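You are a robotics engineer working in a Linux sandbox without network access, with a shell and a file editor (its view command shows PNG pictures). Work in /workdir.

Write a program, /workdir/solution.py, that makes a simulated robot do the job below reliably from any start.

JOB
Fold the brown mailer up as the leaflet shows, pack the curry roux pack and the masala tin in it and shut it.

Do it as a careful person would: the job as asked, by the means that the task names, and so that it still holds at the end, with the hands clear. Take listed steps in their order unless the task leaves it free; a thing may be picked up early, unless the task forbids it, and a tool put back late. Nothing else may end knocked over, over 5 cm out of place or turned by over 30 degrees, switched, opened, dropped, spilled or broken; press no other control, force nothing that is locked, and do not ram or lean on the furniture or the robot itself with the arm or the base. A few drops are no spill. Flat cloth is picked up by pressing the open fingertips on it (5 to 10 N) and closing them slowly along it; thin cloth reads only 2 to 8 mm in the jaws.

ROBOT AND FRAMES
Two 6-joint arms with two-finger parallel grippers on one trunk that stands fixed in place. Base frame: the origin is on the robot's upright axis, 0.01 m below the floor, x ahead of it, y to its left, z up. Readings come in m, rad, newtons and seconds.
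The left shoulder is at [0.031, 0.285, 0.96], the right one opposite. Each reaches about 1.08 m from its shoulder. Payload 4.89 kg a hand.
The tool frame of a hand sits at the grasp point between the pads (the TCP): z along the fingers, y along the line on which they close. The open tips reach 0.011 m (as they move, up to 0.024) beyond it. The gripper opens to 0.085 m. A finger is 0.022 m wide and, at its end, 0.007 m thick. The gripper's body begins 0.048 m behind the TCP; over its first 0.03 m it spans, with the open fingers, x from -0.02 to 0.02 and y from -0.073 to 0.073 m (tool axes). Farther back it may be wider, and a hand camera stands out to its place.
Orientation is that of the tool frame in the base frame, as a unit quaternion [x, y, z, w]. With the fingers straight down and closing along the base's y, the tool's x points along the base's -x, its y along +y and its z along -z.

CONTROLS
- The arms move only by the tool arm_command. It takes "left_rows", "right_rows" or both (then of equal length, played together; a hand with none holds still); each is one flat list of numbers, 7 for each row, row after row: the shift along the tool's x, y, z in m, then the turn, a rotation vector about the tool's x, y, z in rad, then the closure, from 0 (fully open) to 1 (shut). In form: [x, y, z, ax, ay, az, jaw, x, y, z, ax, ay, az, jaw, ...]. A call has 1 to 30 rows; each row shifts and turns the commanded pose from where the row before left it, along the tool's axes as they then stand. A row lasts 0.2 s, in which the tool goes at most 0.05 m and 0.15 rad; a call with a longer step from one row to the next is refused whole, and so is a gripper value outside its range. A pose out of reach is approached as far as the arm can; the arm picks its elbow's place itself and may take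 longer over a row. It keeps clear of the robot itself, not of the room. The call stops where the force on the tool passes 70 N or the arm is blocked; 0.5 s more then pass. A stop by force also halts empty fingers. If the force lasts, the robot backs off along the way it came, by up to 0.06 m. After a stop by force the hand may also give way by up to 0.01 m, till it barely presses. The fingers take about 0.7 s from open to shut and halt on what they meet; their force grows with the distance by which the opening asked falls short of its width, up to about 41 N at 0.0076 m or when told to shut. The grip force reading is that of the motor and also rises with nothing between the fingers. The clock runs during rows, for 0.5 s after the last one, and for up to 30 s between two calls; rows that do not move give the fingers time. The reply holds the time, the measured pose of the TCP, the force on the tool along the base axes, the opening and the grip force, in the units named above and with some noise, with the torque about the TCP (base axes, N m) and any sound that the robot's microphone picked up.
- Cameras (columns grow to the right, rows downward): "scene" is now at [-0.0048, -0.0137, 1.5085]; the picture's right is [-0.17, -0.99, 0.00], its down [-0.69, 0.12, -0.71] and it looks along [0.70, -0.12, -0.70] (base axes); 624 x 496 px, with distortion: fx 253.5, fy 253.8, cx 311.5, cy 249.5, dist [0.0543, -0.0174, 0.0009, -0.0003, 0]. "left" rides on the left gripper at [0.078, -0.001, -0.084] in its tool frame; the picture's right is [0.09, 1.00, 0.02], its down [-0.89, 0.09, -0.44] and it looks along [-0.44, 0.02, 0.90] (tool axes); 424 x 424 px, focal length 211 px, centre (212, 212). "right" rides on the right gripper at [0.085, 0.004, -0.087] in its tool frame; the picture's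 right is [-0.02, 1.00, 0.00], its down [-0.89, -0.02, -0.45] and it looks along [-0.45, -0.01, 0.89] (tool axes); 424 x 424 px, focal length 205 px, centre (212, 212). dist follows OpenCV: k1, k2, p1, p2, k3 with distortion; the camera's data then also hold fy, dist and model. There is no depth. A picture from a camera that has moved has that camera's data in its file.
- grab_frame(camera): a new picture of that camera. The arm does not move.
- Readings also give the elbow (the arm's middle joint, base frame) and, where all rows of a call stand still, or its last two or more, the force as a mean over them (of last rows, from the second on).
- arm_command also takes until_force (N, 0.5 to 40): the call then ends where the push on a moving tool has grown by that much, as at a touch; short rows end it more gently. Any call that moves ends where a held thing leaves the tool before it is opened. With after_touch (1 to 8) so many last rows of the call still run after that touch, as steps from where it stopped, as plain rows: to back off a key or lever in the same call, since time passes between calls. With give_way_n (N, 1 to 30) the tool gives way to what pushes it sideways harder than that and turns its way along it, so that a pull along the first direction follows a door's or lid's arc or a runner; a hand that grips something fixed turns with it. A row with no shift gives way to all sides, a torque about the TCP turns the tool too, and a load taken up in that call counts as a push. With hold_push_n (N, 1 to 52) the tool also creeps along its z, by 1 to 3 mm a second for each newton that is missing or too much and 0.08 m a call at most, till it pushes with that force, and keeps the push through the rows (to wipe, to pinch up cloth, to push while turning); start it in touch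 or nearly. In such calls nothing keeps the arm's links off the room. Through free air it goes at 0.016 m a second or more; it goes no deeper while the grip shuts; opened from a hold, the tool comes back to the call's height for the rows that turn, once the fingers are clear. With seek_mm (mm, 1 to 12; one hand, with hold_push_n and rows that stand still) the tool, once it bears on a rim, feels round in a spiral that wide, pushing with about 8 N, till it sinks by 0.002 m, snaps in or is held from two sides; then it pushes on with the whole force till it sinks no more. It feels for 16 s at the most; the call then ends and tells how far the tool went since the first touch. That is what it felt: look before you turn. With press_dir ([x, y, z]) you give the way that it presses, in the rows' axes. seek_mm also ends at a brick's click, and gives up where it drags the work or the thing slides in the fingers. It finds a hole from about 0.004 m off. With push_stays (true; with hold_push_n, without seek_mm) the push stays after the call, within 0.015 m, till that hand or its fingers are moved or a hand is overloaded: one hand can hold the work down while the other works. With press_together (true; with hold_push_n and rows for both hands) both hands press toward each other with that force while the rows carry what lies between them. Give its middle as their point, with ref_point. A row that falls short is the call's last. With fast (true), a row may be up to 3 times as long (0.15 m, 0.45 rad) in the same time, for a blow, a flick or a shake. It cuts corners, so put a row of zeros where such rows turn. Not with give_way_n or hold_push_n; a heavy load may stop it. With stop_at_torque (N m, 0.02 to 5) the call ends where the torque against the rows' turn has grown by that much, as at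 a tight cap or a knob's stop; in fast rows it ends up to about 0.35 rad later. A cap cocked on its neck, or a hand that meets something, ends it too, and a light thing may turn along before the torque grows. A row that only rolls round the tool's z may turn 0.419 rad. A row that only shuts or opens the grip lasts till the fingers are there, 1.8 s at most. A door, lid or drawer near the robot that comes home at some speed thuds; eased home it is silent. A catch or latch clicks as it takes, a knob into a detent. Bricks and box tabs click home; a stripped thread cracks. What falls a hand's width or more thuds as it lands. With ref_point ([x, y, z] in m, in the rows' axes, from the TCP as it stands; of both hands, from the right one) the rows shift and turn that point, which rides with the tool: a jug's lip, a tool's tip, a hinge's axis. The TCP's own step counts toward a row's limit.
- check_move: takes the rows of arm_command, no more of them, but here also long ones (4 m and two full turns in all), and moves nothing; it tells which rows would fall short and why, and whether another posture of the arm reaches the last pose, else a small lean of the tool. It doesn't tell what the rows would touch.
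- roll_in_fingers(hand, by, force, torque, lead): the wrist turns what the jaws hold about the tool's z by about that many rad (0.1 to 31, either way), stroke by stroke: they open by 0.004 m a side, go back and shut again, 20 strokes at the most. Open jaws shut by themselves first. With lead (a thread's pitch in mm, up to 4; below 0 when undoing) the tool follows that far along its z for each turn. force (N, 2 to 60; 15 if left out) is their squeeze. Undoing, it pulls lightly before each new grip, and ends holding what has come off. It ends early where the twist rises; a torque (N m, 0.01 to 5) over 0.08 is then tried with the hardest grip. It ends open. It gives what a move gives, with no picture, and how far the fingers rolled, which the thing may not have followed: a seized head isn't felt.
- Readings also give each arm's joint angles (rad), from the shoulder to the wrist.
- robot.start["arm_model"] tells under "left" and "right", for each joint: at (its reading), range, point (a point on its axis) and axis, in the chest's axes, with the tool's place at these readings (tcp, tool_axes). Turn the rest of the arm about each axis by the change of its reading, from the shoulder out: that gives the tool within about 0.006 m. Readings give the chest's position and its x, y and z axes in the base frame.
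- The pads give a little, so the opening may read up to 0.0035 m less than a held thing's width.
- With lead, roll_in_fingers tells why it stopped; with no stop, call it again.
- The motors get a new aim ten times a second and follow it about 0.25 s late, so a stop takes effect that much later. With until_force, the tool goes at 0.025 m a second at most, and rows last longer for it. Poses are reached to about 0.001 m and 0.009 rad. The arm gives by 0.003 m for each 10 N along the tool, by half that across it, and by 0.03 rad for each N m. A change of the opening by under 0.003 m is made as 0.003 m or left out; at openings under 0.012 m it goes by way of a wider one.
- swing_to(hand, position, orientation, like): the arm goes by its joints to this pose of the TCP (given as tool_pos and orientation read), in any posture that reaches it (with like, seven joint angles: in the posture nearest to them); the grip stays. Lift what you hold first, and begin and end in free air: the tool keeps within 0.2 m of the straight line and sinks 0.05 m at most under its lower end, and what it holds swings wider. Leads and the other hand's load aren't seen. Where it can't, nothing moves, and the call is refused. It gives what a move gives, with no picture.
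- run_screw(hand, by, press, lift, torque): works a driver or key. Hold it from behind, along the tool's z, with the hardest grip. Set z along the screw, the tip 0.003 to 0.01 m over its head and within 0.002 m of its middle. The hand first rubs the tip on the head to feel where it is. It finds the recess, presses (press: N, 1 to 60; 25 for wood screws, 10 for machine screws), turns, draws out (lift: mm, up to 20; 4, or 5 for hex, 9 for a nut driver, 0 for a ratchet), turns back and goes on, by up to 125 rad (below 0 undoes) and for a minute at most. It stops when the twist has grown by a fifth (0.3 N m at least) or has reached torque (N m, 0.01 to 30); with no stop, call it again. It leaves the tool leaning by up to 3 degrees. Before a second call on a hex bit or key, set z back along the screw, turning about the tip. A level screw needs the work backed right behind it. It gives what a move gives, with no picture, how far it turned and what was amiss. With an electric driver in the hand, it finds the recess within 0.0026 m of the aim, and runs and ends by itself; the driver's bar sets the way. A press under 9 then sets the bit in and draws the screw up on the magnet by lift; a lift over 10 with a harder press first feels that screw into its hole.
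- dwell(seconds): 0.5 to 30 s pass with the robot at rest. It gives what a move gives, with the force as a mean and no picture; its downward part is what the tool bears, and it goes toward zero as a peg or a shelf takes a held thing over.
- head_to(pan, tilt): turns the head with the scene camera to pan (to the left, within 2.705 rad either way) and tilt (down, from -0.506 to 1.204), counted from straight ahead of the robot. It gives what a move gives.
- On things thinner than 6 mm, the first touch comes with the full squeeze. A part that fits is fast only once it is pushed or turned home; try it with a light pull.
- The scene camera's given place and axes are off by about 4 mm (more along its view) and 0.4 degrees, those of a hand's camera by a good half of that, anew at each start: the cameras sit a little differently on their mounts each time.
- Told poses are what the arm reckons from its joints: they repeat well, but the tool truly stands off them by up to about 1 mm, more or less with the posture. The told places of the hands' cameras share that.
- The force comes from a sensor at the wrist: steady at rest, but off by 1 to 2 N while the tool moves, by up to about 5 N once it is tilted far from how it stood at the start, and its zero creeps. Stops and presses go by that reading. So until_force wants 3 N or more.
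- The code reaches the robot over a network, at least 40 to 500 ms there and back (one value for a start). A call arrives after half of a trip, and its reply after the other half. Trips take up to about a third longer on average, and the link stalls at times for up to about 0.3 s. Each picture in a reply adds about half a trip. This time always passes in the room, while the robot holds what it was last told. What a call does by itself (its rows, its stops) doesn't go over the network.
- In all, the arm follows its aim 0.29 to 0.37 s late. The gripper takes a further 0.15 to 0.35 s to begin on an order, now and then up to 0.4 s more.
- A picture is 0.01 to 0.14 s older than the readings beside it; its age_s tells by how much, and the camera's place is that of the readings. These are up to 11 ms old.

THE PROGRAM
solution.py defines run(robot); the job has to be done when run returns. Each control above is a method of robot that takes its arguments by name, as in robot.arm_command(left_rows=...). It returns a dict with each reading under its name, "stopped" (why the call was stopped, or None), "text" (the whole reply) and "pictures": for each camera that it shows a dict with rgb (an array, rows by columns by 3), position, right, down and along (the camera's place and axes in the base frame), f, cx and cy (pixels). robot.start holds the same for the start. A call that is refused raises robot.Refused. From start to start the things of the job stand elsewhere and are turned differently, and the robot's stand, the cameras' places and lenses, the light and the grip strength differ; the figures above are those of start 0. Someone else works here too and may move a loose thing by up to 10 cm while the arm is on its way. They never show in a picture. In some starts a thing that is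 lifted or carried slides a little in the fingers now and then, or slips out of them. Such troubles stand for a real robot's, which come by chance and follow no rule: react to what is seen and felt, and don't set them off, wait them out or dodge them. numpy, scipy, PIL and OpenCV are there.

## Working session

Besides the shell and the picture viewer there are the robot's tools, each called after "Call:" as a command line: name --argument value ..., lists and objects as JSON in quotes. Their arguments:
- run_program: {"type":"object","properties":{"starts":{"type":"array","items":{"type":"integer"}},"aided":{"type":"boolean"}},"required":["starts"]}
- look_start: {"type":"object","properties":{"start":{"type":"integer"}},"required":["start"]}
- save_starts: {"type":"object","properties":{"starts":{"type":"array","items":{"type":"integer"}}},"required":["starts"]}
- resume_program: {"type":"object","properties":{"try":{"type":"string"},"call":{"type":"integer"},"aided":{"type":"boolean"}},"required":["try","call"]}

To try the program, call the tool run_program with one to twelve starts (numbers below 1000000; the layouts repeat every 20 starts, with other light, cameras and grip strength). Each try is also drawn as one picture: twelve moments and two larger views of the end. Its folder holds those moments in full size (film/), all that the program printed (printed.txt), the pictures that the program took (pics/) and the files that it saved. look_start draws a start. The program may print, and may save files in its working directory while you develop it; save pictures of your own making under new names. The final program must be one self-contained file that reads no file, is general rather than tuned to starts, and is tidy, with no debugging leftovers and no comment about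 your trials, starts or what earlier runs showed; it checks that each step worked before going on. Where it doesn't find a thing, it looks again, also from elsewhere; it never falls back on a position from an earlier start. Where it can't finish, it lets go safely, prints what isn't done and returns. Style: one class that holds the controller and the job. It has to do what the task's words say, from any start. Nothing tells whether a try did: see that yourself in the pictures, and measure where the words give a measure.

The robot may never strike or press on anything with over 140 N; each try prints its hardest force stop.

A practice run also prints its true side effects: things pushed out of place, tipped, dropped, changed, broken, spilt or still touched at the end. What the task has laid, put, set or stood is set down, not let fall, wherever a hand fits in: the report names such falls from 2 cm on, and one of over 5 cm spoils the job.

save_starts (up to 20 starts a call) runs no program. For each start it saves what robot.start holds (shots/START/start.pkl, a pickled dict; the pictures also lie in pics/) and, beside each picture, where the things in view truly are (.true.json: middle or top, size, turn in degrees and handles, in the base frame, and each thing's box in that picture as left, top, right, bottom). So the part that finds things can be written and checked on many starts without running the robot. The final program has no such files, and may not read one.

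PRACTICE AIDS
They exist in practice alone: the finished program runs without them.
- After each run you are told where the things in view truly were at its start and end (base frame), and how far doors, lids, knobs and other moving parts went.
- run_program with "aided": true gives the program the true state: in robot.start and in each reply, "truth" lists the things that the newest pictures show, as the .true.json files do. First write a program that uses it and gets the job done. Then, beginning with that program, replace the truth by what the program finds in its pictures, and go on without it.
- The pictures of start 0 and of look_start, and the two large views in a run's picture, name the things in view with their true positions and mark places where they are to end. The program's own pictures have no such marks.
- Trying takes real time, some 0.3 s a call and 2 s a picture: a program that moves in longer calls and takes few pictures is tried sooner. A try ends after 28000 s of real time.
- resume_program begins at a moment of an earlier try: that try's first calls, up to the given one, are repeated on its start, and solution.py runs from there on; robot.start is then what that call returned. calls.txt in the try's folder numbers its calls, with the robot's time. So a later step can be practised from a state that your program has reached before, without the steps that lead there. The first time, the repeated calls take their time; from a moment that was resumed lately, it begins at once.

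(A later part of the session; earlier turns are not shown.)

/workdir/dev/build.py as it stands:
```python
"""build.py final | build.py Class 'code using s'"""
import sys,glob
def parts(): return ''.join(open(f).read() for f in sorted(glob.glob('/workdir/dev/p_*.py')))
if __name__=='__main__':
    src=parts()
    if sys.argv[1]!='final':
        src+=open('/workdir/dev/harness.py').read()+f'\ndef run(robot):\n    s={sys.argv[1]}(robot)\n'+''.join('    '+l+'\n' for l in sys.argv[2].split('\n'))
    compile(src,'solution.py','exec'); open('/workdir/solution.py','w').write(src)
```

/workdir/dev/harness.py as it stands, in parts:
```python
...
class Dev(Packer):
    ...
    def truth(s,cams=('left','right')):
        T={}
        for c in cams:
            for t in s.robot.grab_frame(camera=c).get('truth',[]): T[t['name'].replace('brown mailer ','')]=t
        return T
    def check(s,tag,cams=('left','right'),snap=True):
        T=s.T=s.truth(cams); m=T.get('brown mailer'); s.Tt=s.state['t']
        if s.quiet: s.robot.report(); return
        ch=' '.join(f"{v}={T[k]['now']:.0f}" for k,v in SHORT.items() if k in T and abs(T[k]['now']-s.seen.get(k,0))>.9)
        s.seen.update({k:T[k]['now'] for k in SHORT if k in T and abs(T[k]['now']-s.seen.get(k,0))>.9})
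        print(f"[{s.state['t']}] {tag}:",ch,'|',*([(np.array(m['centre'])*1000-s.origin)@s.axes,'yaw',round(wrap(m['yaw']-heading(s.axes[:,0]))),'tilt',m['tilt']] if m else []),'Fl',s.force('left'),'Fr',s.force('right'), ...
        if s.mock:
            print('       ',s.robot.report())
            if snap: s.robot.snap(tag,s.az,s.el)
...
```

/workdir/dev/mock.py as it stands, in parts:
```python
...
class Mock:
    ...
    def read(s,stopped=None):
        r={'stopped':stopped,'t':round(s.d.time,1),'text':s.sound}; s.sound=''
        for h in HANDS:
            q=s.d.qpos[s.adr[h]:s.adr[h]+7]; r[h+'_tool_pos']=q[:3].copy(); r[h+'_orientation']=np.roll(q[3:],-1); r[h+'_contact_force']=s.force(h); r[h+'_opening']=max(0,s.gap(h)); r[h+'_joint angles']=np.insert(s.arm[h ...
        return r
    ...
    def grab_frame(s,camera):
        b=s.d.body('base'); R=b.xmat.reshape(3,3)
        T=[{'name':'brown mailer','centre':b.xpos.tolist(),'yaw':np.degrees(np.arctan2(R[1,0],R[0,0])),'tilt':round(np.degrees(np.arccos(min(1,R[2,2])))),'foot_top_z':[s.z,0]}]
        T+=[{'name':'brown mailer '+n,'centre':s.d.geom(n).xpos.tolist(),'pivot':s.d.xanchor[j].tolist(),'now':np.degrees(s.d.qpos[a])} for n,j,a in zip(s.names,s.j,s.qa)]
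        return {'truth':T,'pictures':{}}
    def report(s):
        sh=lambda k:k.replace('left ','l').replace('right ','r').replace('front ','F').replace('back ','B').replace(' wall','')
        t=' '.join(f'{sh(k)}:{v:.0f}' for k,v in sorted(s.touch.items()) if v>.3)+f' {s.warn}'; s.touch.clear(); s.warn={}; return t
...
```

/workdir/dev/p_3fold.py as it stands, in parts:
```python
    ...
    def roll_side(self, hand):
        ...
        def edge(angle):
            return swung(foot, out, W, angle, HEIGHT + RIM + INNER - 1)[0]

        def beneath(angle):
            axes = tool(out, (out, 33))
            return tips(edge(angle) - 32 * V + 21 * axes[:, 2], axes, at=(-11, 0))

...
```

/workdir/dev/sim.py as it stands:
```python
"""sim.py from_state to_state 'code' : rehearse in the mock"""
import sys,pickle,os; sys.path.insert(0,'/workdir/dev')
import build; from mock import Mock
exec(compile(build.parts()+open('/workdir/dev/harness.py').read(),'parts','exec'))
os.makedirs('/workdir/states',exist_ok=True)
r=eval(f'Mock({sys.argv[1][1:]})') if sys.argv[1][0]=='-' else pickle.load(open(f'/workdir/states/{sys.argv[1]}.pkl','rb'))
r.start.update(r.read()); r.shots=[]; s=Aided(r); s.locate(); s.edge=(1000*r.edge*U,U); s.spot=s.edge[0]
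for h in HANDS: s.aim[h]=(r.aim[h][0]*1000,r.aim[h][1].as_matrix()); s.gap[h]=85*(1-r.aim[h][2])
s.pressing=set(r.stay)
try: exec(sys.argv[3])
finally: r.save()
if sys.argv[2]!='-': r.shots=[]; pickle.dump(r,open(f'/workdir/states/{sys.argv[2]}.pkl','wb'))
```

```bash
cd /workdir && python3 - <<'E'
s=open('dev/p_3fold.py').read()
s=s.replace("edge(angle) - 32 * V + 21 * axes[:, 2]","edge(angle) - 32 * V + 21 * axes[:, 2] + np.interp(angle, (14, 25), (6, 0)) * out")
open('dev/p_3fold.py','w').write(s)
s=open('dev/harness.py').read()
s=s.replace('''        T={}
        for c in cams:
            for t in s.robot.grab_frame(camera=c).get('truth',[]):''','''        T={}; s.last_pics={}
        for c in cams:
            got=s.robot.grab_frame(camera=c); s.last_pics.update(got['pictures'])
            for t in got.get('truth',[]):''')
s=s.replace('''        if s.quiet: s.robot.report(); return
''','''        if s.quiet: s.robot.report(); return
        if not s.mock:
            import pickle; s.n+=1; tag=f'{s.n} {tag}'
            pickle.dump(dict(tag=tag,pics=s.last_pics,truth=T,state={k:v for k,v in s.state.items() if k not in('pictures','truth')},origin=s.origin,axes=s.axes),open(f'chk_{s.n:03d}.pkl','wb'))
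''')
open('dev/harness.py','w').write(s)
E
python3 dev/sim.py b c 's.quiet=True; s.roll_side("right"); s.quiet=False; s.roll_side("left")' | cut -c1-190;  python3 dev/build.py Aided 's.setup(); s.raise_front(); s.raise_back(); s.fold_ears("left"); s.fold_ears("right"); s.check("ears",("left","right","scene")); s.roll_side("right"); s.roll_side("left"); s.check("box",("left","right","scene"))'
```

```text
[192.4] gripped: F=90 B=79 lfe=98 rfe=98 lbe=89 rbe=90 LO=51 LT=42 LI=56 lid=9 tuck=2 | [-0.2  0.   1.6] yaw 0 tilt 0 Fl [0. 0. 0.] Fr [-0.1 -0.2  0.1] gaps 0.5 2.7
        r+pad|Fwall:40 r-pad|Fwall:40 {'arms': 177}
[195.3] tipped: B=75 | [ 0.1  4.5 21.1] yaw 0 tilt 22 Fl [0. 0. 0.] Fr [ 0.3 -0.2  0.3] gaps 0.0 2.7
        r+pad|Fwall:44 r-pad|Fwall:44 {'arms': 386}
[197.1] propped: B=79 RO=6 RT=10 RI=10 | [-2.5  0.1  1.5] yaw 0 tilt 0 Fl [ 5.9 -0.5  1.1] Fr [-5.6  4.9  9.4] gaps 2.1 2.6
        l+pad|rinner:2 l-pad|rinner:4 r+pad|Fwall:41 r-pad|Fwall:41 {'arms': 371}
[200.0] lifted: RO=78 RT=7 RI=6 | [-1.4  0.   1.6] yaw 0 tilt 0 Fl [0. 0. 0.] Fr [-2.9  0.   9.2] gaps 0.0 2.6
        l+pad|rinner:5 l-pad|rinner:3 r+pad|Fwall:47 r-pad|Fwall:50 {'arms': 274}
[204.1] turned: RO=38 RT=3 RI=3 | [-1.1 -0.1  1.5] yaw 0 tilt 0 Fl [0. 0. 0.] Fr [-1.8 -0.5  8.8] gaps 66.1 2.6
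        l+pad|rinner:1 r+pad|Fwall:45 r-pad|Fwall:46 {'arms': 274}
[207.3] outer up: RO=81 RT=9 RI=8 | [-1.1  0.   1.6] yaw 0 tilt 0 Fl [ 0.8 -0.4 -0.1] Fr [0.4 0.2 7.1] gaps 66.0 2.6
        l+coupler|rinner:5 l+pad|rinner:1 r+pad|Fwall:63 r-pad|Fwall:64 {'arms': 236}
[209.9] inner level: rbe=92 RO=90 RT=74 RI=17 | [-1.4 -0.2  1.5] yaw 0 tilt 0 Fl [1.8 2.7 3.1] Fr [-3.8 -0.2  8.6] gaps 66.0 2.6
        l+pad|rinner:3 r+pad|Fwall:47 r-pad|Fwall:50 router|rFear:6 rwall top|rBear:21 {'arms': 169}
[212.4] inner down: B=80 rfe=93 rbe=89 RO=88 RT=79 RI=73 | [-0.7 -0.3  1.5] yaw 0 tilt 0 Fl [-0.8 -0.9  3. ] Fr [-1.   0.9  7.8] gaps 36.1 2.6
        l+pad|rinner:4 r+pad|Fwall:46 r-pad|Fwall:45 rinner|rBear:5 router|rBear:0 router|rFear:2 rwall top|rBear:42 {'arms': 166}
    t 213.4 TEXT ['click']
[213.9] pinched: rfe=90 RO=90 RT=76 RI=104 | [-0.7 -0.1  1.6] yaw 0 tilt 0 Fl [ 0.3 -0.3 -0.7] Fr [ 0.4 -0.7  7.5] gaps 9.0 2.6
        l+pad|rinner:41 l-pad|router:40 r+pad|Fwall:43 r-pad|Fwall:43 rinner|rBear:4 rinner|rFear:2 router|rBear:1 rwall top|rBear:15 {'arms': 172, 'right CLICK': 1}
[216.0] side done: RT=77 RI=102 | [-0.6 -0.1  1.6] yaw 0 tilt 0 Fl [0. 0. 0.] Fr [0. 0. 0.] gaps 30.0 45.0
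        r+pad|Fwall:40 r-pad|Fwall:41 rinner|rBear:2 rinner|rFear:2 rwall top|rBear:14 {'arms': 177}
```

```bash
cd /workdir && ls && wc -l dev/*.py && cat dev/p_0head.py dev/p_1ctl.py
```

```text
dev
pics
runs
shots
solution.py
start0
states
   25 dev/base0.py
   74 dev/base1.py
    8 dev/build.py
   36 dev/g1.py
   12 dev/g2.py
   22 dev/geo.py
   56 dev/harness.py
    9 dev/ls.py
  172 dev/mock.py
   13 dev/mont.py
   90 dev/p_0head.py
  107 dev/p_1ctl.py
  172 dev/p_3fold.py
    3 dev/p_9tail.py
   12 dev/sim.py
   14 dev/top.py
  825 total
"""Fold a roll-end mailer, pack a roux pack and a tin in it, and shut it.

Lengths are in mm and angles in degrees.  Work is planned in the mailer's
frame: U along its length, V toward its lid, W up, origin on the table under the
middle of its floor.
"""
import cv2
import numpy as np
from scipy.spatial.transform import Rotation

U, V, W = np.eye(3)
HANDS = ("left", "right")
SIDE = {"left": 1, "right": -1}
OTHER = {"left": "right", "right": "left"}

CARD = 3.0
WALL_V, EAR_U, SIDE_U, WING_U = 51.6, 89.9, 93.2, 82.0
HEIGHT, RIM, INNER, LID, TUCK = 63.0, 6.8, 61.5, 99.6, 57.0
MIDDLE = 40 * V
REACH = 920.0


class Trouble(Exception):
    """A step did not come out as it should."""


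def sin(angle):
    return np.sin(np.radians(angle))


def cos(angle):
    return np.cos(np.radians(angle))


def vec(*values):
    return np.array(values, float)


def unit(v):
    return np.asarray(v, float) / np.linalg.norm(v)


def heading(v):
    return np.degrees(np.arctan2(v[1], v[0]))


def wrap(angle, period=360):
    return (angle + period / 2) % period - period / 2


def turn(axis, angle):
    return Rotation.from_rotvec(unit(axis) * np.radians(angle)).as_matrix()


def tool(camera, *leans):
    """Fingers down with the camera toward `camera`, then each (way, angle) leans the wrist that way."""
    x = unit(camera)
    axes = np.c_[x, np.cross(-W, x), -W]
    for way, angle in leans:
        axes = turn(np.cross(W, way), angle) @ axes
    return axes


def stretch(hand, points):
    """How far out, seen from above, points of the base frame are for this arm."""
    return np.hypot(points[..., 0] - 60, points[..., 1] - 420 * SIDE[hand])


def reach(gap):
    """How far the fingertips stand beyond the TCP at this opening."""
    return np.sqrt(57.5 ** 2 - (gap / 2 - 5.5) ** 2) - 33.5


def tips(point, axes, gap=0.0, at=(0, 0)):
    """The waypoint that puts the place `at` (tool x, y) of the fingertips' end on `point`."""
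    return point - axes @ vec(*at, reach(gap)), axes, gap


def against(point, normal, axes, gap=0.0):
    """The waypoint at which the fingertips just meet the face that has this point and normal."""
    half = np.abs(normal @ axes)[:2] @ (11, gap / 2 + 6)
    return tips(point + half * normal, axes, gap)


def swung(hinge, flat, up, angle, radius):
    """Point and normal of a flap's outer face, folded by `angle` from `flat` toward `up`."""
    normal = flat * sin(angle) - up * cos(angle)
    return hinge + radius * (flat * cos(angle) + up * sin(angle)) + CARD / 2 * normal, normal


class Packer:
    """The controller of both arms and the job."""

    def __init__(self, robot):
        self.robot = robot
        self.state = robot.start
        self.origin, self.axes = np.zeros(3), np.eye(3)
        self.gap = {hand: min(85.0, self.opening(hand)) for hand in HANDS}
        self.aim = {hand: self.measured(hand) for hand in HANDS}
        self.heard = ""
        self.pressing = set()

    # ------------------------------------------------------------------ arms

    def measured(self, hand):
        """The TCP's position and axes in the base frame."""
        return (1000 * np.array(self.state[hand + "_tool_pos"]),
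                Rotation.from_quat(self.state[hand + "_orientation"]).as_matrix())

    def local(self, point, axes):
        return (point - self.origin) @ self.axes, self.axes.T @ axes

    def place(self, hand):
        return self.local(*self.measured(hand))[0]

    def aimed(self, hand):
        """The hand's last waypoint: position, axes and opening."""
        return (*self.local(*self.aim[hand]), self.gap[hand])

    def force(self, hand):
        return np.array(self.state[hand + "_contact_force"]) @ self.axes

    def opening(self, hand):
        return 1000 * self.state[hand + "_opening"]

    def move(self, paths, step=40.0, **options):
        """Take hands through waypoints (position, axes, opening); False if the robot stopped early."""
        tracks = {hand: [self.aimed(hand)] for hand in paths}
        for k in range(max(map(len, paths.values()))):
            legs = {}
            for hand, path in paths.items():
                (p0, r0, g0), (p1, r1, g1) = tracks[hand][-1], path[min(k, len(path) - 1)]
                legs[hand] = p0, r0, g0, p1 - p0, Rotation.from_matrix(r0.T @ r1).as_rotvec(), g1 - g0
            count = 1 + int(max(max(np.linalg.norm(leg[3]) / step, np.linalg.norm(leg[4]) / 0.145)
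                                for leg in legs.values()))
            for hand, (p0, r0, g0, shift, swing, widen) in legs.items():
                tracks[hand] += [(p0 + t * shift, r0 @ Rotation.from_rotvec(t * swing).as_matrix(), g0 + t * widen)
                                 for t in np.arange(1, count + 1) / count]
        for first in range(0, len(tracks[hand]) - 1, 30):
            parts = {hand: track[first:first + 31] for hand, track in tracks.items()}
            rows = {hand + "_rows": [float(x) for (p0, r0, _), (p1, r1, gap) in zip(part, part[1:])
                                     for x in (*(p1 - p0) @ r0 / 1000, *Rotation.from_matrix(r0.T @ r1).as_rotvec(),
                                               np.clip(1 - gap / 85, 0, 1))]
                    for hand, part in parts.items()}
            self.state = self.robot.arm_command(**rows, **options)
            self.heard += self.state["text"]
            short = self.state["stopped"] or "out of reach" in self.state["text"]
            for hand, part in parts.items():
                point, axes, self.gap[hand] = part[-1]
                self.aim[hand] = self.origin + self.axes @ point, self.axes @ axes
                if short or "hold_push_n" in options:
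                    self.aim[hand] = self.measured(hand)
            if short:
                return False
        return True

    def go(self, hand, *path, **options):
        return self.move({hand: path}, **options)

    def shifted(self, hand, shift, gap=None):
        point, axes, now = self.aimed(hand)
        return point + shift, axes, now if gap is None else gap

    def feel(self, hand):
        """The force on a hand at rest."""
        self.go(hand, *[self.aimed(hand)] * 3)
        return self.force(hand)

    def press(self, hand, newtons):
        """Bear down on what lies just under the fingertips, and keep that up."""
        down = (-self.aim[hand][1][2]).tolist()
        self.go(hand, *[self.aimed(hand)] * 9, hold_push_n=newtons, push_stays=True, press_dir=down)
        self.pressing.add(hand)

    def wait(self, seconds):
        self.state = self.robot.dwell(seconds=seconds)
        self.heard += self.state["text"]

    def travel(self, goals, height=120.0):
        """Take hands through free air to waypoints: up to a clear height, across, and down."""
        bearing = self.pressing & set(goals)
        if bearing:
            self.move({hand: [self.shifted(hand, 30 * W)] * 2 for hand in bearing}, step=12)
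            self.aim.update({hand: self.measured(hand) for hand in bearing})
            self.pressing -= bearing
        paths = {}
        for hand, (point, axes, gap) in goals.items():
            rise, drop = max(0.0, height - self.aimed(hand)[0][2]), max(0.0, height - point[2])
            paths[hand] = [self.shifted(hand, rise * W), (point + drop * W, axes, gap),
                           (point + min(drop, 10) * W, axes, gap), goals[hand], goals[hand]]
        self.move(paths)
        self.aim.update({hand: self.measured(hand) for hand in goals})
        astray = {hand: [goal] for hand, goal in goals.items() if np.linalg.norm(self.place(hand) - goal[0]) > 1}
        if astray:
            self.note("astray", {hand: self.place(hand) - goals[hand][0] for hand in astray})
            self.move(astray)
```

```bash
cd /workdir && cat dev/p_3fold.py dev/p_9tail.py dev/harness.py dev/build.py
```

```text
    # --------------------------------------------------------------- folding

    def slide(self, middle, angle):
        """Drag the blank under two fingertips until its middle is here and it has turned by `angle`."""
        start = self.origin + self.axes @ MIDDLE
        shift = (middle - start) * (1, 1, 0)
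        spots = np.array([(side * u, v, CARD) for side in (1, -1) for u, v in
                          ((200, 20), (130, 30), (60, 30), (118, 85), (50, 95), (115, 172), (50, 165), (55, 245))])
        tracks = np.stack([start + t * shift + (spots - MIDDLE) @ (turn(W, t * angle) @ self.axes).T
                           for t in np.linspace(0, 1.1, 3 + int(np.linalg.norm(shift) / 25 + abs(angle) / 7))], axis=1)
        usable = {hand: [track for track in tracks if self.inset(track).min() > 20
                         and stretch(hand, track).max() < REACH + 40] for hand in HANDS}
        pairs = [(a, b) for a in usable["left"] for b in usable["right"] if (a - b)[:, 1].min() > 100]
        if not pairs:
            raise Trouble("the blank lies out of reach")
        pair = dict(zip(HANDS, max(pairs, key=lambda two: np.linalg.norm(two[0][0] - two[1][0]))))

        def pin(hand, k, height):
            out = SIDE[hand] * V
            point, axes = self.local(pair[hand][k] + height * W, tool(out, (out, 10), (-U, 15)))
            return against(point, W, axes)

        self.travel({hand: pin(hand, 0, 8) for hand in HANDS})
        steps = [(0, 2), (0, -2), (0, -5)] + [(k, -7) for k in (0, *range(tracks.shape[1]), -1, -1)]
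        self.move({hand: [pin(hand, *step) for step in steps + [(-1, 2), (-1, 95)]] for hand in HANDS})
        self.axes = turn(W, angle) @ self.axes
        self.origin = start + shift - self.axes @ MIDDLE
        self.check("slid")

    def inset(self, points):
        """How far points of the base frame lie behind the table's near edge."""
        return (points - self.edge[0]) @ self.edge[1]

    def bring(self, way, inset, slack):
        """Turn the blank until `way` points at the robot, with its floor's middle this far behind the table's edge."""
        for _ in range(7):
            angle = wrap(180 - heading(self.axes @ way))
            if abs(angle) < slack and abs(self.inset(self.origin) - inset) < slack + 5:
                return
            middle = self.spot + (inset - self.inset(self.spot) - MIDDLE @ way) * U
            self.slide(middle, angle / np.ceil(abs(angle) / 55 + 1e-6))
            self.locate()
        raise Trouble("the blank would not slide into place")

    def hold_pose(self, hand, across, along=0.0, lean=25, near=V):
        """Shut fingertips just over the card, `across` toward the hand's own side and `along` toward the robot."""
        out = SIDE[hand] * np.cross(near, W)
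        return against(across * out + along * near + (CARD + 3) * W, W, tool(out, (out, lean)))

    def under(self, near, length, angle):
        """The left fingertips beneath a flap that points at the robot and is folded up by `angle`."""
        left = np.cross(near, W)
        hinge = WALL_V * near + (50 if length < HEIGHT else 10) * left + CARD / 2 * W
        axes = tool(near, (near, np.interp(angle, (60, 140), (38, 0))), (left, np.interp(angle, (50, 90), (0, 20))))
        if angle < 52:
            return tips(swung(hinge, near, W, angle, length - 2)[0] + 20 * axes[:, 2], axes, at=(-11, 0))
        return against(*swung(hinge, near, W, angle, min(0.82 * length + 16, length - 12)), axes)

    def lift_flap(self, near, length, angle, along):
        """Hold the floor down and fold the wall that hangs over the table's edge up from below."""
        start = self.under(near, length, -2)
        self.travel({"right": self.hold_pose("right", 0, along, near=near), "left": (start[0] + 35 * near, *start[1:])})
        self.press("right", 30)
        self.go("left", (start[0] + 8 * near, *start[1:]))
        self.sweep(near, length, -2, angle)

    def sweep(self, near, length, first, last):
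        self.go("left", *[self.under(near, length, a) for a in np.linspace(first, last, 2 + abs(last - first) // 6)])

    def raise_front(self):
        self.bring(-V, 55, 9)
        self.lift_flap(-V, HEIGHT - 1, 138, -40)
        self.wait(14)
        self.check("front over")
        self.sweep(-V, HEIGHT - 1, 138, 55)
        self.go("left", self.shifted("left", -25 * V))
        self.check("front rest")

    def raise_back(self):
        length = HEIGHT + LID + TUCK
        self.bring(V, 125, 4)
        self.lift_flap(V, length, 90, -8)
        self.check("back up")
        self.sweep(V, length, 90, 25)
        self.travel({"right": self.hold_pose("right", 145, 10, 42)}, height=50)
        self.press("right", 30)
        self.sweep(V, length, 25, 146)
        self.wait(14)
        self.check("back over")
        self.sweep(V, length, 146, 60)
        self.check("back rest")
        self.go("left", self.shifted("left", 200 * U + 30 * W))

    def fold_ear(self, hand, end):
        """Push an ear round by its lower corner, so that its wall does not tip in instead."""
        out = SIDE[hand] * U

        def behind(angle):
            height, radius, lean = (np.interp(angle, (0, 45, 90, 170), values) for values in
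                                    ((13, 16, 20, 22), (35, 38, 35, 38), (10, 4, 0, -8)))
            hinge = EAR_U * out + end * (WALL_V + height / 8) * V + height * W
            return against(*swung(hinge, out, -end * V, angle, radius), tool(out - end * V, (out, 35), (end * V, lean)))

        start = behind(-25)
        self.travel({hand: (start[0] + 50 * out, *start[1:])}, height=70)
        self.go(hand, *map(behind, np.linspace(-25, 60, 12)))
        self.check("ear 60", snap=False)
        self.go(hand, *map(behind, np.linspace(60, 168, 15)))
        self.wait(10)
        self.check("ear over")
        self.go(hand, *map(behind, np.linspace(168, 60, 9)))
        self.go(hand, self.shifted(hand, 50 * out))
        self.check("ear rest", snap=False)

    def fold_ears(self, hand):
        holder, out = OTHER[hand], SIDE[hand] * U
        self.travel({hand: (180 * out - 30 * V + 120 * W, tool(out, (out, 35)), 0), holder: self.hold_pose(holder, 15, -8, 25)})
        self.press(holder, 30)
        self.locate()
        for end in (1, -1):
            self.fold_ear(hand, end)

    def roll_side(self, hand):
        """Stand a side wall up, roll its inner wall over the ears and pinch it until the tab clicks in."""
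        holder, out = OTHER[hand], SIDE[hand] * U
        foot, top = SIDE_U * out + CARD / 2 * W, (SIDE_U - 3) * out + (HEIGHT + 2) * W

        def holding(tilt, gap=0.0, down=0.0):
            pivot, swing = WALL_V * V, turn(U, -tilt)
            point = pivot + swing @ (-45 * out - 2 * WALL_V * V + (36 - down) * W)
            return tips(point, swing @ tool(-out, (-out, 15)))[:2] + (gap,)

        def inner_finger(point, gap=66):
            roll = np.interp(point @ out, (100, 220), (0, 0.3))
            return tips(point, tool(roll * out - V), gap, at=(0, SIDE[hand] * (gap / 2 + 3)))

        def edge(angle):
            return swung(foot, out, W, angle, HEIGHT + RIM + INNER - 1)[0]

        def beneath(angle):
            axes = tool(out, (out, 33))
            return tips(edge(angle) - 32 * V + 21 * axes[:, 2] + np.interp(angle, (14, 25), (6, 0)) * out, axes, at=(-11, 0))

        self.locate()
        start = beneath(14)
        self.travel({hand: (start[0] + 35 * out, *start[1:]), holder: holding(0, 55)})
        self.go(holder, holding(0, 25), holding(0), holding(0))
        self.check("gripped")
        self.go(holder, *map(holding, np.linspace(0, 22, 7)))
        self.go(hand, start, step=8)
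        self.check("tipped")
        self.move({hand: [beneath(a) for a in np.linspace(14, 20, 8)],
                   holder: [holding(a) for a in np.linspace(22, 0, 7)] + [holding(0, down=4)]})
        self.check("propped")
        self.go(hand, *map(beneath, np.linspace(20, 80, 13)))
        self.check("lifted")
        self.go(hand, *map(beneath, np.linspace(80, 25, 7)))
        self.go(hand, self.shifted(hand, 30 * out), inner_finger(edge(25) + 30 * out - 17 * W))
        self.check("turned")
        self.go(hand, *[inner_finger(edge(a) + 6 * out - 17 * W) for a in np.linspace(25, 90, 14)], step=12)
        self.check("outer up")
        self.go(hand, *[inner_finger(swung(top, W, -out, a, 48)[0]) for a in np.linspace(0, 90, 12)])
        self.check("inner level")
        self.go(hand, *[inner_finger(swung(top, W, -out, a, 48)[0], gap)
                        for a, gap in ((105, 62), (120, 54), (135, 44), (145, 36))], step=4)
        self.check("inner down")
        self.go(hand, tips((SIDE_U - RIM / 2) * out + 24 * W, tool(-V), 10), step=2)
        self.go(hand, self.shifted(hand, 0, 0))
        self.check("pinched")
        self.go(hand, self.shifted(hand, 0, 30), self.shifted(hand, 70 * W, 30))
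        self.go(holder, holding(0), holding(0, 45), (holding(0)[0] + 60 * W, *holding(0, 45)[1:]))
        self.check("side done")

def run(robot):
    Packer(robot).run()

np.set_printoptions(precision=1, suppress=True, linewidth=200)
SHORT={'front wall':'F','back wall':'B','left front ear':'lfe','right front ear':'rfe','left back ear':'lbe','right back ear':'rbe','left outer wall':'LO','left wall top':'LT','left inner wall':'LI','right outer wall':'RO','right wall top':'RT','right inner wall':'RI','lid':'lid','left lid wing':'lw','right lid wing':'rw','tuck flap':'tuck'}
class Dev(Packer):
    quiet=False
    def __init__(s,robot):
        s.mock=type(robot).__name__=='Mock'; s.f=None if s.mock else open('log.txt','w'); s.n=0; s.seen={}
        if 'left_tool_pos' not in robot.start: robot.start.update(robot.dwell(seconds=.5))
        super().__init__(robot); s.az=20; s.el=30
    def note(s,*a):
        if not s.quiet: print('   ',*a,file=s.f,flush=True)
    def move(s,paths,**k):
        ok=super().move(paths,**k)
        extra=[l[:150] for l in s.state['text'].split('\n') if l and not l.startswith(('t:','left_','right_','chest','head','left joints','right joints')) and 'as much as was asked' not in l]
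        if extra: s.note('t',s.state['t'],'TEXT',extra)
        return ok
    def truth(s,cams=('left','right')):
        T={}; s.last_pics={}
        for c in cams:
            got=s.robot.grab_frame(camera=c); s.last_pics.update(got['pictures'])
            for t in got.get('truth',[]): T[t['name'].replace('brown mailer ','')]=t
        return T
    def check(s,tag,cams=('left','right'),snap=True):
        T=s.T=s.truth(cams); m=T.get('brown mailer'); s.Tt=s.state['t']
        if s.quiet: s.robot.report(); return
        if not s.mock:
            import pickle; s.n+=1; tag=f'{s.n} {tag}'
            pickle.dump(dict(tag=tag,pics=s.last_pics,truth=T,state={k:v for k,v in s.state.items() if k not in('pictures','truth')},origin=s.origin,axes=s.axes),open(f'chk_{s.n:03d}.pkl','wb'))
        ch=' '.join(f"{v}={T[k]['now']:.0f}" for k,v in SHORT.items() if k in T and abs(T[k]['now']-s.seen.get(k,0))>.9)
        s.seen.update({k:T[k]['now'] for k in SHORT if k in T and abs(T[k]['now']-s.seen.get(k,0))>.9})
        print(f"[{s.state['t']}] {tag}:",ch,'|',*([(np.array(m['centre'])*1000-s.origin)@s.axes,'yaw',round(wrap(m['yaw']-heading(s.axes[:,0]))),'tilt',m['tilt']] if m else []),'Fl',s.force('left'),'Fr',s.force('right'),'gaps %.1f %.1f'%(s.opening('left'),s.opening('right')),file=s.f,flush=True)
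        if s.mock:
            print('       ',s.robot.report())
            if snap: s.robot.snap(tag,s.az,s.el)
    def true_locate(s,*a,**k):
        T=s.T if getattr(s,'Tt',None)==s.state['t'] else s.truth()
        if 'brown mailer' not in T: T.update(s.truth(('scene',)))
        P={'brown mailer':(0,0),'front wall':(0,-51.6),'back wall':(0,51.6),'left outer wall':(-93.2,0),'right outer wall':(93.2,0)}
        for n,sg in(('left',-1),('right',1)):
            if n+' outer wall' in T: P[n+' wall top']=((93.2+63*cos(T[n+' outer wall']['now']))*sg,0)
        P={k:v for k,v in P.items() if k in T}
        if len(P)<3:
            s.note('LITTLE TRUTH')
            if 'brown mailer' in T:
                m=T['brown mailer']; s.origin=vec(m['centre'][0]*1000,m['centre'][1]*1000,s.origin[2] or m['foot_top_z'][0]*1000); s.axes=turn(W,m['yaw'])
            return
        a=np.array([complex(*P[k]) for k in P]); b=np.array([complex(*T[k].get('pivot',T[k]['centre'])[:2])*1000 for k in P])
        z=np.sum((b-b.mean())*np.conj(a-a.mean())); z/=abs(z); c=b.mean()-z*a.mean()
        s.origin=np.array([c.real,c.imag,s.origin[2] or T['brown mailer']['foot_top_z'][0]*1000]); s.axes=turn(W,np.degrees(np.angle(z)))
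class Aided(Dev):
    locate=Dev.true_locate
    def setup(s):
        s.locate(); s.note('frame',s.origin,heading(s.axes[:,0]))
        E={753:((572,670),(622,-520)),781:((620,550),(640,-630)),859:((700,590),(680,-600)),882:((700,530),(605,-650))}
        a,b=[vec(*p,0) for p in E[min(E,key=lambda k:abs(k-s.origin[0]))]]; n=unit(np.cross(a-b,W)); s.edge=(a+(b-a)*a[1]/(a-b)[1],n)
        s.spot=s.edge[0]+90*n+0*V
"""build.py final | build.py Class 'code using s'"""
import sys,glob
def parts(): return ''.join(open(f).read() for f in sorted(glob.glob('/workdir/dev/p_*.py')))
if __name__=='__main__':
    src=parts()
    if sys.argv[1]!='final':
        src+=open('/workdir/dev/harness.py').read()+f'\ndef run(robot):\n    s={sys.argv[1]}(robot)\n'+''.join('    '+l+'\n' for l in sys.argv[2].split('\n'))
    compile(src,'solution.py','exec'); open('/workdir/solution.py','w').write(src)
```

Call:
run_program --starts '[6]' --aided true

```text
start 6: the program crashed; ended at 151 s after 74 calls; force stops 2, the hardest at 70 N; side effects: none; picture: runs/012_start6/film.png
truly, at the start (base frame, m): brown mailer middle [0.781, -0.068, 0.736], turned 97.0 degrees; curry roux pack middle [1.017, 0.334, 0.744], turned -8.0 degrees; brown mailer inside top [0.777, -0.069, 0.738], turned 97.0 degrees; masala tin middle [0.876, -0.341, 0.744], turned 128.0 degrees; brown mailer left lid wing middle [0.63, -0.191, 0.736], turned to 0.0 degrees (shut 90.0, open 0.0); brown mailer left back ear middle [0.713, -0.189, 0.736], turned to 0.0 degrees (shut 90.0, open 0.0); brown mailer left wall top middle [0.799, -0.227, 0.736], turned to -0.0 degrees (shut 90.0, open 0.0); brown mailer left inner wall middle [0.803, -0.261, 0.736], turned to -0.0 degrees (shut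 90.0, open 0.0); brown mailer left outer wall middle [0.795, -0.192, 0.736], turned to -0.0 degrees (shut 90.0, open 0.0); brown mailer lid middle [0.618, -0.087, 0.736], turned to -0.0 degrees (shut 90.0, open 0.0); brown mailer back wall middle [0.698, -0.078, 0.736], turned to -0.0 degrees (shut 90.0, open 0.0); brown mailer tuck flap middle [0.541, -0.096, 0.736], turned to -0.0 degrees (shut 90.0, open 0.0); brown mailer left front ear middle [0.875, -0.171, 0.736], turned to -0.0 degrees (shut 90.0, open 0.0); brown mailer front wall middle [0.863, -0.059, 0.736], turned to 0.0 degrees (shut 90.0, open 0.0); brown mailer right lid wing middle [0.606, 0.018, 0.736], turned to 0.0 degrees (shut 90.0, open 0.0); brown mailer right back ear middle [0.687, 0.034, 0.736], turned to 0.0 degrees (shut 90.0, open 0.0)
truly, at the end (base frame, m): brown mailer middle [0.807, 0.013, 0.736], turned 106.0 degrees; curry roux pack middle [1.017, 0.334, 0.744], turned -8.0 degrees; brown mailer inside top [0.803, 0.011, 0.738], turned 106.0 degrees; masala tin middle [0.876, -0.341, 0.744], turned 128.0 degrees; brown mailer right inner wall middle [0.753, 0.199, 0.736], turned to 0.0 degrees (shut 90.0, open 0.0); brown mailer right wall top middle [0.762, 0.166, 0.736], turned to -0.0 degrees (shut 90.0, open 0.0); brown mailer left lid wing middle [0.679, -0.134, 0.736], turned to 0.0 degrees (shut 90.0, open 0.0); brown mailer right outer wall middle [0.772, 0.133, 0.736], turned to 0.0 degrees (shut 90.0, open 0.0); brown mailer right front ear middle [0.832, 0.137, 0.766], turned to 0.0 degrees (shut 90.0, open 0.0); brown mailer left back ear middle [0.76, -0.118, 0.736], turned to 0.1 degrees (shut 90.0, open 0.0); brown mailer right back ear middle [0.697, 0.098,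 0.736], turned to 0.1 degrees (shut 90.0, open 0.0); brown mailer left inner wall middle [0.861, -0.174, 0.736], turned to 0.1 degrees (shut 90.0, open 0.0); brown mailer left wall top middle [0.852, -0.141, 0.736], turned to -0.1 degrees (shut 90.0, open 0.0); brown mailer left outer wall middle [0.842, -0.107, 0.736], turned to 0.0 degrees (shut 90.0, open 0.0); brown mailer right lid wing middle [0.62, 0.068, 0.736], turned to 0.0 degrees (shut 90.0, open 0.0); brown mailer lid middle [0.649, -0.033, 0.736], turned to -0.0 degrees (shut 90.0, open 0.0)
truly, parts that move: brown mailer left lid wing turns from 90 (shut) to 0 (open) degrees: 0 at the start, 0 to 0.1 on the way, 0 at the end; brown mailer left back ear turns from 90 (shut) to 0 (open) degrees: 0 at the start, 0 to 0.1 on the way, 0.1 at the end; brown mailer left wall top turns from 90 (shut) to 0 (open) degrees: -0 at the start, -0.2 to 0.1 on the way, -0.1 at the end; brown mailer left inner wall turns from 90 (shut) to 0 (open) degrees: -0 at the start, -0 to 0.1 on the way, 0.1 at the end; brown mailer left outer wall turns from 90 (shut) to 0 (open) degrees: -0 at the start, -0 to 0.1 on the way, 0 at the end; brown mailer lid turns from 90 (shut) to 0 (open) degrees: -0 at the start, -0.1 to -0 on the way, -0 at the end; brown mailer back wall turns from 90 (shut) to 0 (open) degrees: -0 at the start, -0 to -0 on the way, 0 at the end; brown mailer tuck flap turns from 90 (shut) to 0 (open) degrees: -0 at the start, -0 to -0 on the way, 0 at the end
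Traceback (most recent call last):
  File "solution.py", line 432, in run
    s.setup(); s.raise_front(); s.raise_back(); s.fold_ears("left"); s.fold_ears("right"); s.check("ears",("left","right","scene")); s.roll_side("right"); s.roll_side("left"); s.check("box",("left","right","scene"))
                                ~~~~~~~~~~~~^^
  File "solution.py", line 278, in raise_back
    self.bring(V, 125, 4)
    ~~~~~~~~~~^^^^^^^^^^^
  File "solution.py", line 240, in bring
    raise Trouble("the blank would not slide into place")
<run_path>.Trouble: the blank would not slide into place
```

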